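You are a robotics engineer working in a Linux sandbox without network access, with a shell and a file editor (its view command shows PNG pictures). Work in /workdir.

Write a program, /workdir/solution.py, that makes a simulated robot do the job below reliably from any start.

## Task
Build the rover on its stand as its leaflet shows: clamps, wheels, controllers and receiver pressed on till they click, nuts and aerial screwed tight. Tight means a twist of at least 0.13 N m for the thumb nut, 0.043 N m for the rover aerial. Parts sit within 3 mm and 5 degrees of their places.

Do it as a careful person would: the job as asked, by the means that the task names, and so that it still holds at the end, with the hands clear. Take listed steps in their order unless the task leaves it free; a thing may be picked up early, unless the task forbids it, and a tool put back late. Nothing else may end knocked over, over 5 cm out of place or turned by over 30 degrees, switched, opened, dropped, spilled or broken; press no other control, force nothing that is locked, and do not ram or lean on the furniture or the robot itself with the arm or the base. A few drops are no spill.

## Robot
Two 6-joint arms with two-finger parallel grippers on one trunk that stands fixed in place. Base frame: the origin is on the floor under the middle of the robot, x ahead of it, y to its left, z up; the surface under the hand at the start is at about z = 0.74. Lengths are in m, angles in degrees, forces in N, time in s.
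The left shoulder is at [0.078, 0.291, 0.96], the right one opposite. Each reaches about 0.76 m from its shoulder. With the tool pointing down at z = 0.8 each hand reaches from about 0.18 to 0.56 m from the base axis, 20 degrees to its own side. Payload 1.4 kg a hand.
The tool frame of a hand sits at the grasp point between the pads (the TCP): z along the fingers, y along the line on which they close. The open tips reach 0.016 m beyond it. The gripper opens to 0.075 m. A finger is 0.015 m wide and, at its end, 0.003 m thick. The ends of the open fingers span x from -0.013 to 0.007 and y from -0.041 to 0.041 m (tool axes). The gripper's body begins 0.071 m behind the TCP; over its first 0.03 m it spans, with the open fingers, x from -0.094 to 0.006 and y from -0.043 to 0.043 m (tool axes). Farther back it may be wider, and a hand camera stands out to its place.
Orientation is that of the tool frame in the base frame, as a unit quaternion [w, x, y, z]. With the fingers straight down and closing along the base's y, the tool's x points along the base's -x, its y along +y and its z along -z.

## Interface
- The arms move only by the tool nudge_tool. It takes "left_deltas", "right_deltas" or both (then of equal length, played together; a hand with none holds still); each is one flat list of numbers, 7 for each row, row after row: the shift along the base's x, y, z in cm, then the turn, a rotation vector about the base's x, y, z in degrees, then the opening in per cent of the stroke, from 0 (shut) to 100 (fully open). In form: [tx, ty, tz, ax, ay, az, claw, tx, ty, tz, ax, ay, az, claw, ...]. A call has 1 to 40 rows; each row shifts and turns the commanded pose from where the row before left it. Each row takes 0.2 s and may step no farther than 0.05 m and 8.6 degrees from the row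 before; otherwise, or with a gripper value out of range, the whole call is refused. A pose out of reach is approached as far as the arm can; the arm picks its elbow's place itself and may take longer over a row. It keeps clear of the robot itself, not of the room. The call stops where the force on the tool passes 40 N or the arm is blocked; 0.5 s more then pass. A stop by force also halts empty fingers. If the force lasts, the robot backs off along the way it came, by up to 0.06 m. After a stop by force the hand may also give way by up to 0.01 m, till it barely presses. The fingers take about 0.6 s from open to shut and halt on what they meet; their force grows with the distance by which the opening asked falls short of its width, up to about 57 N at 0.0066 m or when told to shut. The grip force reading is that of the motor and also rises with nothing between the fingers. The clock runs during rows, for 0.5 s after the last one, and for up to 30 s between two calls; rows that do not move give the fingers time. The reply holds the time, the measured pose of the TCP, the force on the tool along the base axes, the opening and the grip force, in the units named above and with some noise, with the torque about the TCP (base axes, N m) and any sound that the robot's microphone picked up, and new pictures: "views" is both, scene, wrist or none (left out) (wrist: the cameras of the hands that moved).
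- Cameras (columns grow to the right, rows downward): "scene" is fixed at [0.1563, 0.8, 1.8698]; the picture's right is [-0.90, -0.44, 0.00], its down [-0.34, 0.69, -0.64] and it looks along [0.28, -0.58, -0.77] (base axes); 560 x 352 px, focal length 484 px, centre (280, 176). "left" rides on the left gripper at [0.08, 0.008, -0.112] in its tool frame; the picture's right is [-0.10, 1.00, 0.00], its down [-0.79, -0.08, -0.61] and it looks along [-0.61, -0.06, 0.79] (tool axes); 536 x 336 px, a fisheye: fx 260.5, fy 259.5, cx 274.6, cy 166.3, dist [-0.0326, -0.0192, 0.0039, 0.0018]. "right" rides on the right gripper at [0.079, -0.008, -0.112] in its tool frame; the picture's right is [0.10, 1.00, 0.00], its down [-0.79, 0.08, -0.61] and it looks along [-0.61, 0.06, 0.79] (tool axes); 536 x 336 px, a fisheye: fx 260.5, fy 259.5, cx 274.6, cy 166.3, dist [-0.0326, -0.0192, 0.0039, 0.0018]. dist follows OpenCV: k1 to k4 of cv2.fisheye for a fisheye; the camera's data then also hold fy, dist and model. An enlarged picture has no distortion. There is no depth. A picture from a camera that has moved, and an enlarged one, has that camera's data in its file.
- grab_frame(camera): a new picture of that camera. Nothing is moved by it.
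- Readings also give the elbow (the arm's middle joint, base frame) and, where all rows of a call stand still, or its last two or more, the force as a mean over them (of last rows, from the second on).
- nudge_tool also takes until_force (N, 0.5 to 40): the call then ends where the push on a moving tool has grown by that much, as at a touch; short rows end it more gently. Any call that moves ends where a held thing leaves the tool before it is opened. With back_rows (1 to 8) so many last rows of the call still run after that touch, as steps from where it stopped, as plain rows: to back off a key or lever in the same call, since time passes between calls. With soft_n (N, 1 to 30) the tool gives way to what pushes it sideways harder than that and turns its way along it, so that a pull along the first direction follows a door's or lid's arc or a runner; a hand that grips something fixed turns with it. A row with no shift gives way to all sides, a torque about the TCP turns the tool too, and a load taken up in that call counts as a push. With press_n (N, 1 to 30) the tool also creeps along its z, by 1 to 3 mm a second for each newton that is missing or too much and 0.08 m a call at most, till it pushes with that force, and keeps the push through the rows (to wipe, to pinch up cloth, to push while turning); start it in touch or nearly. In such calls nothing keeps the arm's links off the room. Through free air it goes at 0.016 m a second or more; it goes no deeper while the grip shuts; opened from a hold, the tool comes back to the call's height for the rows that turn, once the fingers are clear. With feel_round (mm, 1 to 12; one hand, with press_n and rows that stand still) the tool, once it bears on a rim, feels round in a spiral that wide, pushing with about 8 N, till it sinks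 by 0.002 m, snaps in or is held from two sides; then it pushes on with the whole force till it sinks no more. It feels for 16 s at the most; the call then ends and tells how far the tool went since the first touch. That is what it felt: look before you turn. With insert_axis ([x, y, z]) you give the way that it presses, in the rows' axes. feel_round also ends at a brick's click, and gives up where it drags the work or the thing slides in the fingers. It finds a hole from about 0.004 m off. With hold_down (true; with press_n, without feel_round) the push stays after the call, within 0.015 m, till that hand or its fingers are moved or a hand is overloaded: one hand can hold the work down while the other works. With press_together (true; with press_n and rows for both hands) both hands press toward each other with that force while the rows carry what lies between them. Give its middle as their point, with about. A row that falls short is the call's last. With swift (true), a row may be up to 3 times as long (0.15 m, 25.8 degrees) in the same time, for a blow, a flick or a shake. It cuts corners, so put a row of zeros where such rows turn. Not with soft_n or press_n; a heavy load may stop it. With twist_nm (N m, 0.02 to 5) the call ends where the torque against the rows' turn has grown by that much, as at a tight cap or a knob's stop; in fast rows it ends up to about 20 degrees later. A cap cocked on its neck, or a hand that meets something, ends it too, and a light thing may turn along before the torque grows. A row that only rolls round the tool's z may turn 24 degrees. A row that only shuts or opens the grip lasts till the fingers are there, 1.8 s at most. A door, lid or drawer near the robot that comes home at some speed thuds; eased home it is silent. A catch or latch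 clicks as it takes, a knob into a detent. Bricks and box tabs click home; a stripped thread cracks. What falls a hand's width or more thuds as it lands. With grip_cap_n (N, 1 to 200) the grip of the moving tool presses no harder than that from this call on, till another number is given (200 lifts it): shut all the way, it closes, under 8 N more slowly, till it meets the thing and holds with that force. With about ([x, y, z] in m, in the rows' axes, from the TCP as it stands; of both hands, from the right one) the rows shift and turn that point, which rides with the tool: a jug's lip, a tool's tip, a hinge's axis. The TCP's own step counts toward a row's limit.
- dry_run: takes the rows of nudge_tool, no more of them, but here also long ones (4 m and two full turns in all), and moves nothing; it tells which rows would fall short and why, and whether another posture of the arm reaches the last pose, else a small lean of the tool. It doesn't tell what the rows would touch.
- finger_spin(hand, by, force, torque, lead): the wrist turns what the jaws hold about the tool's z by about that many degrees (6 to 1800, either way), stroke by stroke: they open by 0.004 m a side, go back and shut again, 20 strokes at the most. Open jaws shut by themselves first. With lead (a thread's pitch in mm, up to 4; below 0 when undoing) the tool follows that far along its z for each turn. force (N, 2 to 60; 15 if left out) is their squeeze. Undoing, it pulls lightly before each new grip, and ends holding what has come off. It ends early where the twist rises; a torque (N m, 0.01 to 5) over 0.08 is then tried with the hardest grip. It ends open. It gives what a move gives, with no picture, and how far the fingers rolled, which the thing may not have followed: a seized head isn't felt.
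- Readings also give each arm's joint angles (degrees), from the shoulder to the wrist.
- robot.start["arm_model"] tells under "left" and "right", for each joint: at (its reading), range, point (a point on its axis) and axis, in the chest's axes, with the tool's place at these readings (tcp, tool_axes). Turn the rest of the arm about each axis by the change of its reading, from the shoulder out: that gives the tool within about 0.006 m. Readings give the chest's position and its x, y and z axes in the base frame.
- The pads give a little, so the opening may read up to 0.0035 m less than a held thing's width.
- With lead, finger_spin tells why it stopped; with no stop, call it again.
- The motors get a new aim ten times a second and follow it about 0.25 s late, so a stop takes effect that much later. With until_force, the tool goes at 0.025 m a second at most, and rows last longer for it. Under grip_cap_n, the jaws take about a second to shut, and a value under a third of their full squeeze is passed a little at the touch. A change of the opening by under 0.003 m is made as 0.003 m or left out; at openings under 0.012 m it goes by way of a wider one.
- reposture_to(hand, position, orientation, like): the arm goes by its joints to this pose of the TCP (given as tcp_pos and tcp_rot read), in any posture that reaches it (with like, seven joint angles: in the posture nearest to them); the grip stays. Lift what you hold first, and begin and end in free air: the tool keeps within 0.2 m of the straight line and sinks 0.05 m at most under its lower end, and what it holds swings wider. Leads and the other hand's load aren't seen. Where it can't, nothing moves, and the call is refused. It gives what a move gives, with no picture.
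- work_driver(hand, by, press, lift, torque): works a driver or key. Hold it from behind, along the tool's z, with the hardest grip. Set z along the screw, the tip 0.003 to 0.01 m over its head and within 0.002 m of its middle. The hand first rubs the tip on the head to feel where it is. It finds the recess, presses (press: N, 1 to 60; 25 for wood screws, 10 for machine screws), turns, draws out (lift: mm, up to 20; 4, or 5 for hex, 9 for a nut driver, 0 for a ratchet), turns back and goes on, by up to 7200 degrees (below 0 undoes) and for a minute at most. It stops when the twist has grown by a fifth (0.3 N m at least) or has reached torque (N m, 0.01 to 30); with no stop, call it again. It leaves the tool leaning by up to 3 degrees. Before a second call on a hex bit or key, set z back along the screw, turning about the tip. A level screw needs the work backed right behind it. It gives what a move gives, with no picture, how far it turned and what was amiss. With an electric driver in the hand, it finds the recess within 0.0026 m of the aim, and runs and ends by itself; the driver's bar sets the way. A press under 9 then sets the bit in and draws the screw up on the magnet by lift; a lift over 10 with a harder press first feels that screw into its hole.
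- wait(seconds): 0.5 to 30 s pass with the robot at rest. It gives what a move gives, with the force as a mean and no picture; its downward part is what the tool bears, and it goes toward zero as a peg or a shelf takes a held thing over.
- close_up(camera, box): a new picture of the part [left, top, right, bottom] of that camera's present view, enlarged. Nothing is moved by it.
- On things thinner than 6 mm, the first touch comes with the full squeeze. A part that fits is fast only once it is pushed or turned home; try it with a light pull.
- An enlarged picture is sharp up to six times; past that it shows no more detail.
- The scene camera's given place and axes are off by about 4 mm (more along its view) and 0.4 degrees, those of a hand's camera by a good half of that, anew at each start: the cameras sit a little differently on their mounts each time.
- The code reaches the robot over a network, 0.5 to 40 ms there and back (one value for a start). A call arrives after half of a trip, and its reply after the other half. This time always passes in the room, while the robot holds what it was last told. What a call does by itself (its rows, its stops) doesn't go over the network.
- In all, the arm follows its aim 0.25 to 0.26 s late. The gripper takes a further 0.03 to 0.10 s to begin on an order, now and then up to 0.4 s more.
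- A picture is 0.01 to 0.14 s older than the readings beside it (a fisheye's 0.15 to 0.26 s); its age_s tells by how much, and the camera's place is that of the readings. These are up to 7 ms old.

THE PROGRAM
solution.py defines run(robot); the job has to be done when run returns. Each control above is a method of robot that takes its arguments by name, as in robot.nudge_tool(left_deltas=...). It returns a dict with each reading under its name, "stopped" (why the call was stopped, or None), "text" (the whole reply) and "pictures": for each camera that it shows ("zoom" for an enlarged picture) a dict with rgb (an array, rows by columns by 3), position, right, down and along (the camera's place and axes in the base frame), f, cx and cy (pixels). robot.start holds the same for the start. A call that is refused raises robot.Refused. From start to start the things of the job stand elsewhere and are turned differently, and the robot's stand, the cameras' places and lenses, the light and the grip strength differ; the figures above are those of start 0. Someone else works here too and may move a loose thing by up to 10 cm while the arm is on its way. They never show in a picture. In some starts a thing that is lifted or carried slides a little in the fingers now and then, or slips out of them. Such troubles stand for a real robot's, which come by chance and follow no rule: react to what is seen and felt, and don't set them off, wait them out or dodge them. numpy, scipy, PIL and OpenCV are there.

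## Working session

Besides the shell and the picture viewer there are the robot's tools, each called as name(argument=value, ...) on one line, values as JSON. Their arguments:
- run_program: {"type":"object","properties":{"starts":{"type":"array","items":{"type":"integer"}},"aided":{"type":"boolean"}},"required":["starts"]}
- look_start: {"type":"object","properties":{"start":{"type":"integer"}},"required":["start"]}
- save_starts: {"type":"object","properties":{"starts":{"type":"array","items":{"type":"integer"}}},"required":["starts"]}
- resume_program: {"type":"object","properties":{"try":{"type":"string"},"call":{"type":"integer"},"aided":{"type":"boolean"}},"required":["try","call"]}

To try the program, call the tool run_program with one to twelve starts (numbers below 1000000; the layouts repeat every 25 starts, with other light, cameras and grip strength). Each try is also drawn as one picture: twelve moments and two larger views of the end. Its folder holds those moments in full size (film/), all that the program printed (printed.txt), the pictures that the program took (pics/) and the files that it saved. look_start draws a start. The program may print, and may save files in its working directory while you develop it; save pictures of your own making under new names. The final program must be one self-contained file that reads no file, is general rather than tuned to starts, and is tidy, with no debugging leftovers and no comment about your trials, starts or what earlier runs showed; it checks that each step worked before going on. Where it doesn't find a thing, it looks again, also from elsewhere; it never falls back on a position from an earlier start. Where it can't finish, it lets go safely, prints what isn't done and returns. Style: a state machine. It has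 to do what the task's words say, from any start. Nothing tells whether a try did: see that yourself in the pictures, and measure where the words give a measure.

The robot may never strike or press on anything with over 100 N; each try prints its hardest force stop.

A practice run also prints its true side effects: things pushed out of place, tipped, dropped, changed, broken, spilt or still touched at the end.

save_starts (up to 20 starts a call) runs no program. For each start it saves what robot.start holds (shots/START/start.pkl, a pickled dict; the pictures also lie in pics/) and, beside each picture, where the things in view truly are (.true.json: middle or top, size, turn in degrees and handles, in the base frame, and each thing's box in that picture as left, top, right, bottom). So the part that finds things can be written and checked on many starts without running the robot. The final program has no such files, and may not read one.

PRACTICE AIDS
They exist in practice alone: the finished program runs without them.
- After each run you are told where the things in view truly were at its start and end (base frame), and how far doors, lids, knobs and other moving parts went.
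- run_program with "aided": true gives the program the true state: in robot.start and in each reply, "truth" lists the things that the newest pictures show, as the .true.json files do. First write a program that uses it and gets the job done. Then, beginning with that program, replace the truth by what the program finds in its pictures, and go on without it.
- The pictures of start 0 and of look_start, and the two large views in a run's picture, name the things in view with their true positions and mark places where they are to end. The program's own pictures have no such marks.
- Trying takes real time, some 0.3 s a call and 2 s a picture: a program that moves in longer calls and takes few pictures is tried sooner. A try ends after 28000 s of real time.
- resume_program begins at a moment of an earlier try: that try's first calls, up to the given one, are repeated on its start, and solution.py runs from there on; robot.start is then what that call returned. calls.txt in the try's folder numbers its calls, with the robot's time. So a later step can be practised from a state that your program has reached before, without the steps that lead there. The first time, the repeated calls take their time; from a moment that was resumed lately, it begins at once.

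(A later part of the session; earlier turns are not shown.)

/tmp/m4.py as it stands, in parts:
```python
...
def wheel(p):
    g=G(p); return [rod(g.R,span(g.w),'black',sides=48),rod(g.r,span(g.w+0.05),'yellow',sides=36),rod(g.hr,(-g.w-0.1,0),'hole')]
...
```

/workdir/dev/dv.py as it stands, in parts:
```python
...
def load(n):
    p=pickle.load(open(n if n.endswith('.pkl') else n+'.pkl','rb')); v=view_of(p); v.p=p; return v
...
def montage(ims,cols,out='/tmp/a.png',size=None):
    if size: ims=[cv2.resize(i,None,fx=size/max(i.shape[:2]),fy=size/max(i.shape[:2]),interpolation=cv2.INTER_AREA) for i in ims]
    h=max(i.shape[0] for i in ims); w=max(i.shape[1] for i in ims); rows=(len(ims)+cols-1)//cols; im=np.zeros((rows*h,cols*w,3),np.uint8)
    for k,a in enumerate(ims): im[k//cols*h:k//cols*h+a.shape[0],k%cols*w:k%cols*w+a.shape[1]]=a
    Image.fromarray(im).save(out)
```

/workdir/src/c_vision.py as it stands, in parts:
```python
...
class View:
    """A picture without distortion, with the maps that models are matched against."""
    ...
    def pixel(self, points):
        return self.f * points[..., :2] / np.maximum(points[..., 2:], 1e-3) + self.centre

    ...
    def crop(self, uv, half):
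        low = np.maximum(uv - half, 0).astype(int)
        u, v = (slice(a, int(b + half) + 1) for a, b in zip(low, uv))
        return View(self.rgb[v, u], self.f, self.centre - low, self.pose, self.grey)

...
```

View /tmp/a.png

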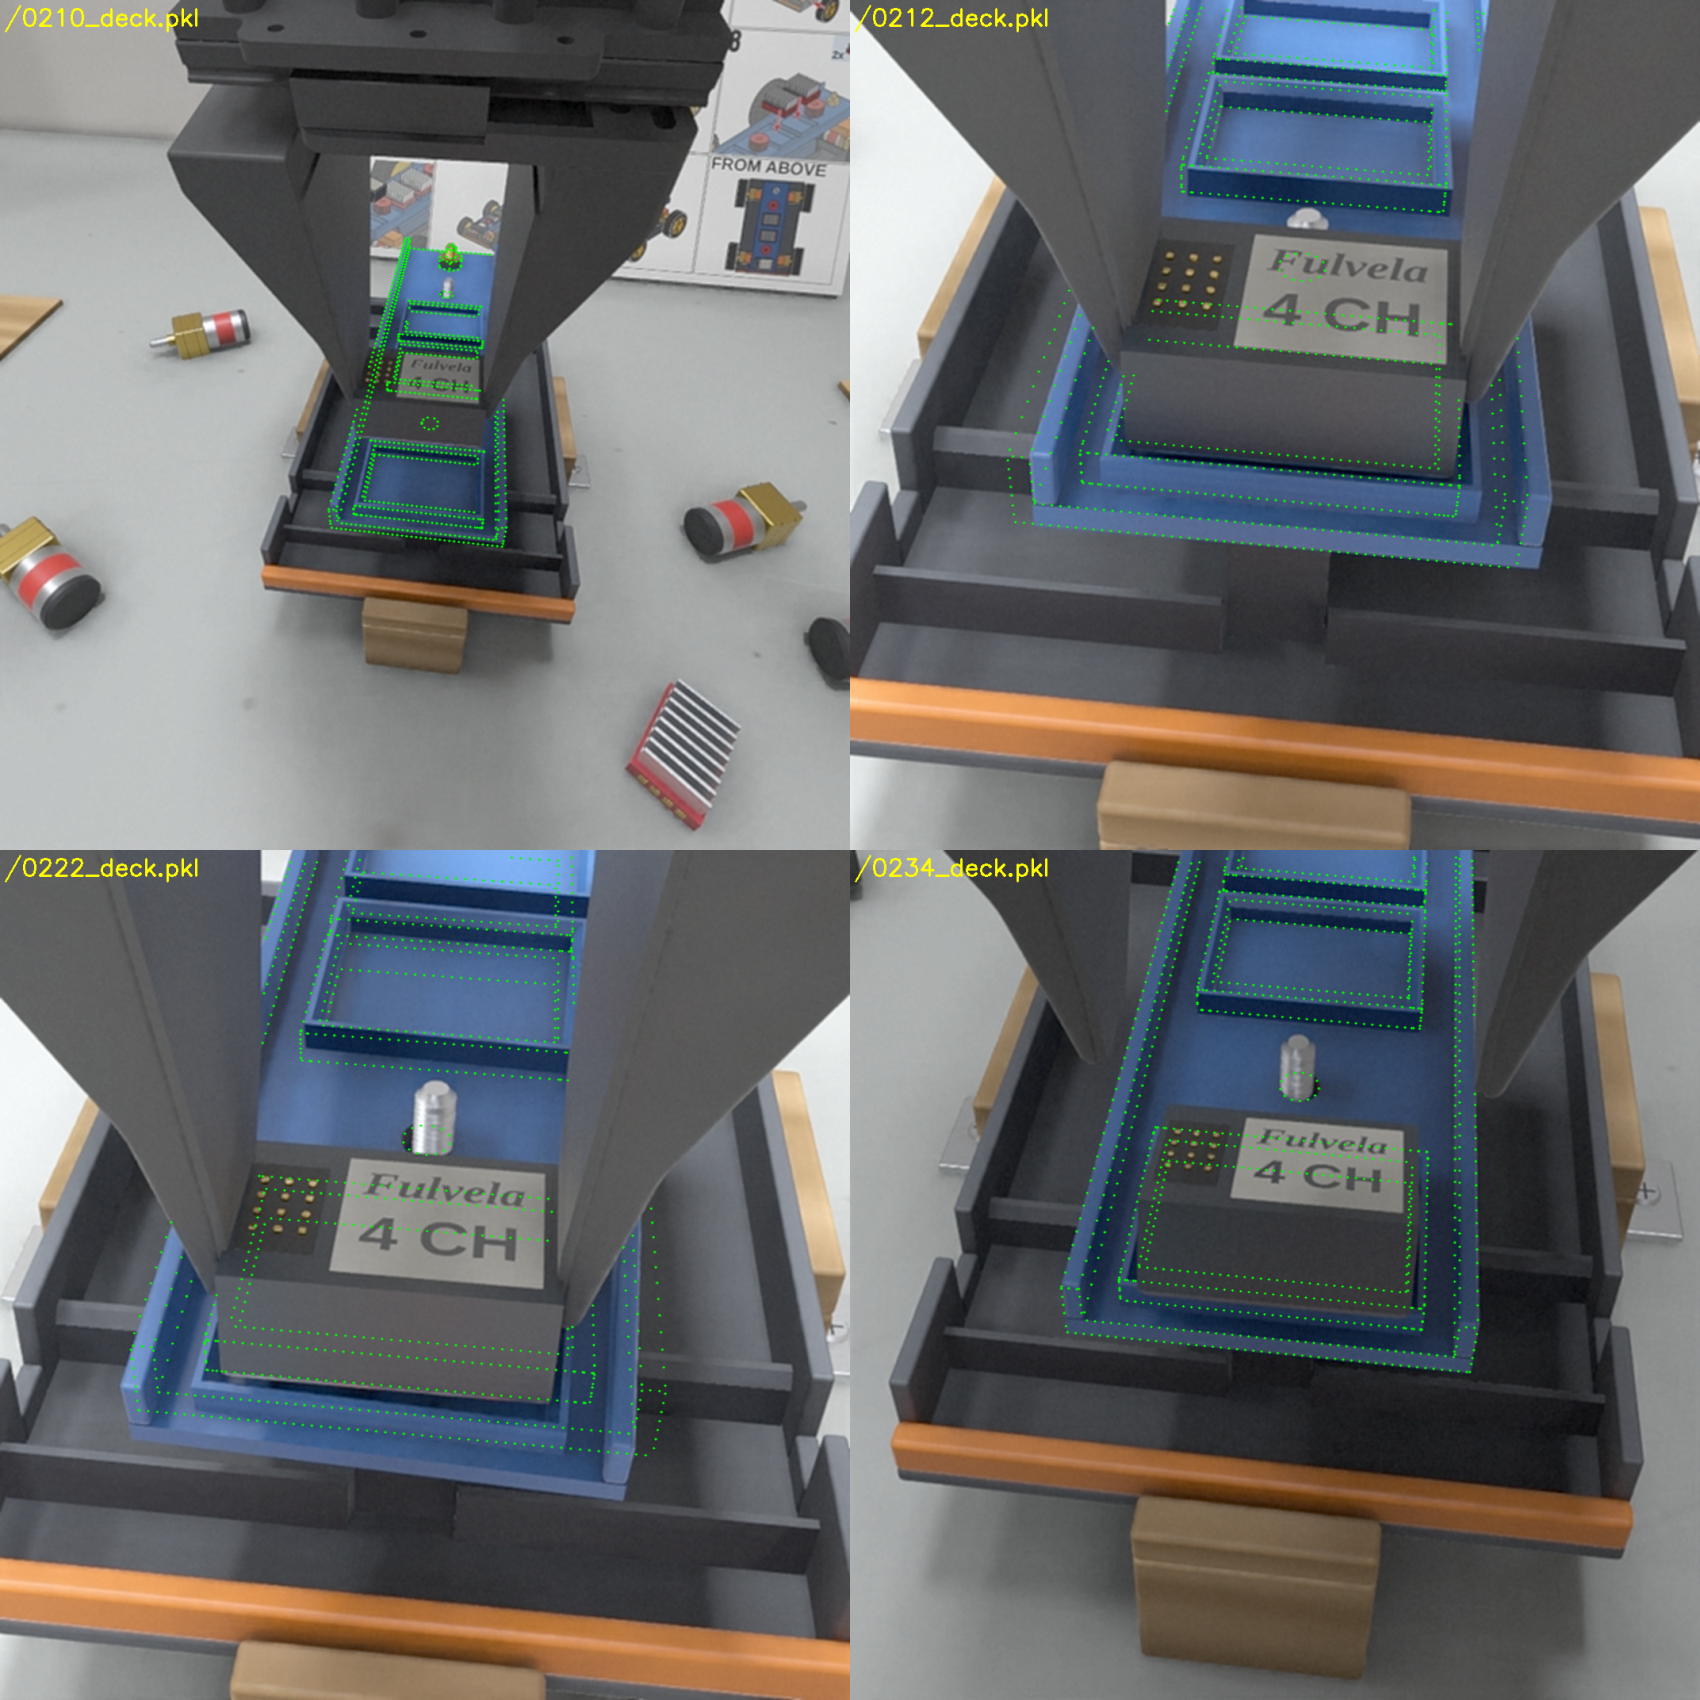

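```bash
cd /workdir; grep -h "   ! " runs/01[345]*/log.txt | cut -c1-260 | sed 's/^[^!]*!//' | sort | uniq -c | sort -rn | head -20; grep -h -A12 "press 4" runs/015_start3/log.txt | cut -c1-200 | head -40; python - <<'E'
import pickle
s=pickle.load(open('/workdir/shots/3/start.pkl','rb')); print(s.keys()); print(s['text'][:1500])
E
```

```text
      2  nudge_tool sound: None stopped: stopped in row 8 (right hand): the held thing left the tool; the commanded pose is now the measured one
      1  nudge_tool sound: None stopped: stopped in row 5 (right hand): the held thing left the tool; the commanded pose is now the measured one
      1  nudge_tool sound: None stopped: stopped in row 5 (right hand): the arm was blocked; the commanded pose is now the measured one
      1  nudge_tool sound: None stopped: stopped in row 5 (left hand): the arm was blocked; the commanded pose is now the measured one
      1  nudge_tool sound: None stopped: stopped in row 3 (right hand): it sank and bears again, or is held from two sides; the commanded pose is now the measured one
      1  nudge_tool sound: None stopped: stopped in row 3 (left hand): it sank and bears again, or is held from two sides; the commanded pose is now the measured one
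dict_keys(['stopped', 'text', 't', 'left_tcp_pos', 'left_tcp_rot', 'left_wrist_force', 'left_torque', 'left_grip_width', 'left_finger_force', 'left_joint angles', 'left_elbow', 'right_tcp_pos', 'right_tcp_rot', 'right_wrist_force', 'right_torque', 'right_grip_width', 'right_finger_force', 'right_joint angles', 'right_elbow', 'chest position', 'chest axes', 'pictures', 'arm_model'])
t: 0.0
left_tcp_pos: [0.2919, 0.1619, 0.9855]
left_tcp_rot: [0.001, 0.002, 1.0, 0.0]
left_wrist_force: [0.1, -0.6, 0.6]
left_torque: [-0.01, -0.01, 0.02]
left_grip_width: 0.075
left_finger_force: 0.1
left_joint angles: [26.6, 7.8, 0.0, 95.0, 77.2, 90.0, 26.5]
left_elbow: [0.1099, 0.2749, 1.222]
right_tcp_pos: [0.2806, -0.4344, 0.9824]
right_tcp_rot: [0.001, 0.001, 1.0, -0.006]
right_wrist_force: [-0.7, 0.2, 0.3]
right_torque: [0.01, 0.0, 0.01]
right_grip_width: 0.075
right_finger_force: 0.1
right_joint angles: [-26.6, 5.0, 0.0, 98.9, 75.8, 90.6, -26.6]
right_elbow: [0.0982, -0.3189, 1.2229]
chest position: [-0.0001, 0.0001, 0.9598]
chest axes: [[1.0, 0.0, 0.0], [0.0, 1.0, 0.0], [0.0, 0.0, 1.0]]
```

```bash
cd /workdir/dev; python - <<'E'
from dv import *
ims=[]
fs=sorted(glob.glob('/workdir/runs/015_start[349]/tr/*wheel.pkl'))
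print(len(fs))
for f in fs[::max(1,len(fs)//16)][:16]:
    p=pickle.load(open(f,'rb')); v=View(p['rgb'],p['f'],p['centre'],p['pose']); M=p['fit']
    c=v.crop(v.pixel(M[:3,3]),0.04*v.f/M[2,3]); side=inv(M)[2,3]/np.linalg.norm(M[:3,3])
    im=np.ascontiguousarray(cv2.resize((255*(c.rgb/255.)**0.6).astype(np.uint8),(380,380))[::-1,::-1]); cv2.putText(im,f"{f.split('/')[3][4:]} {f[-14:-10]} {side:.2f}",(5,20),0,0.6,(0,255,0),2); ims.append(im)
montage(ims,4)
E
```

```text
21
```

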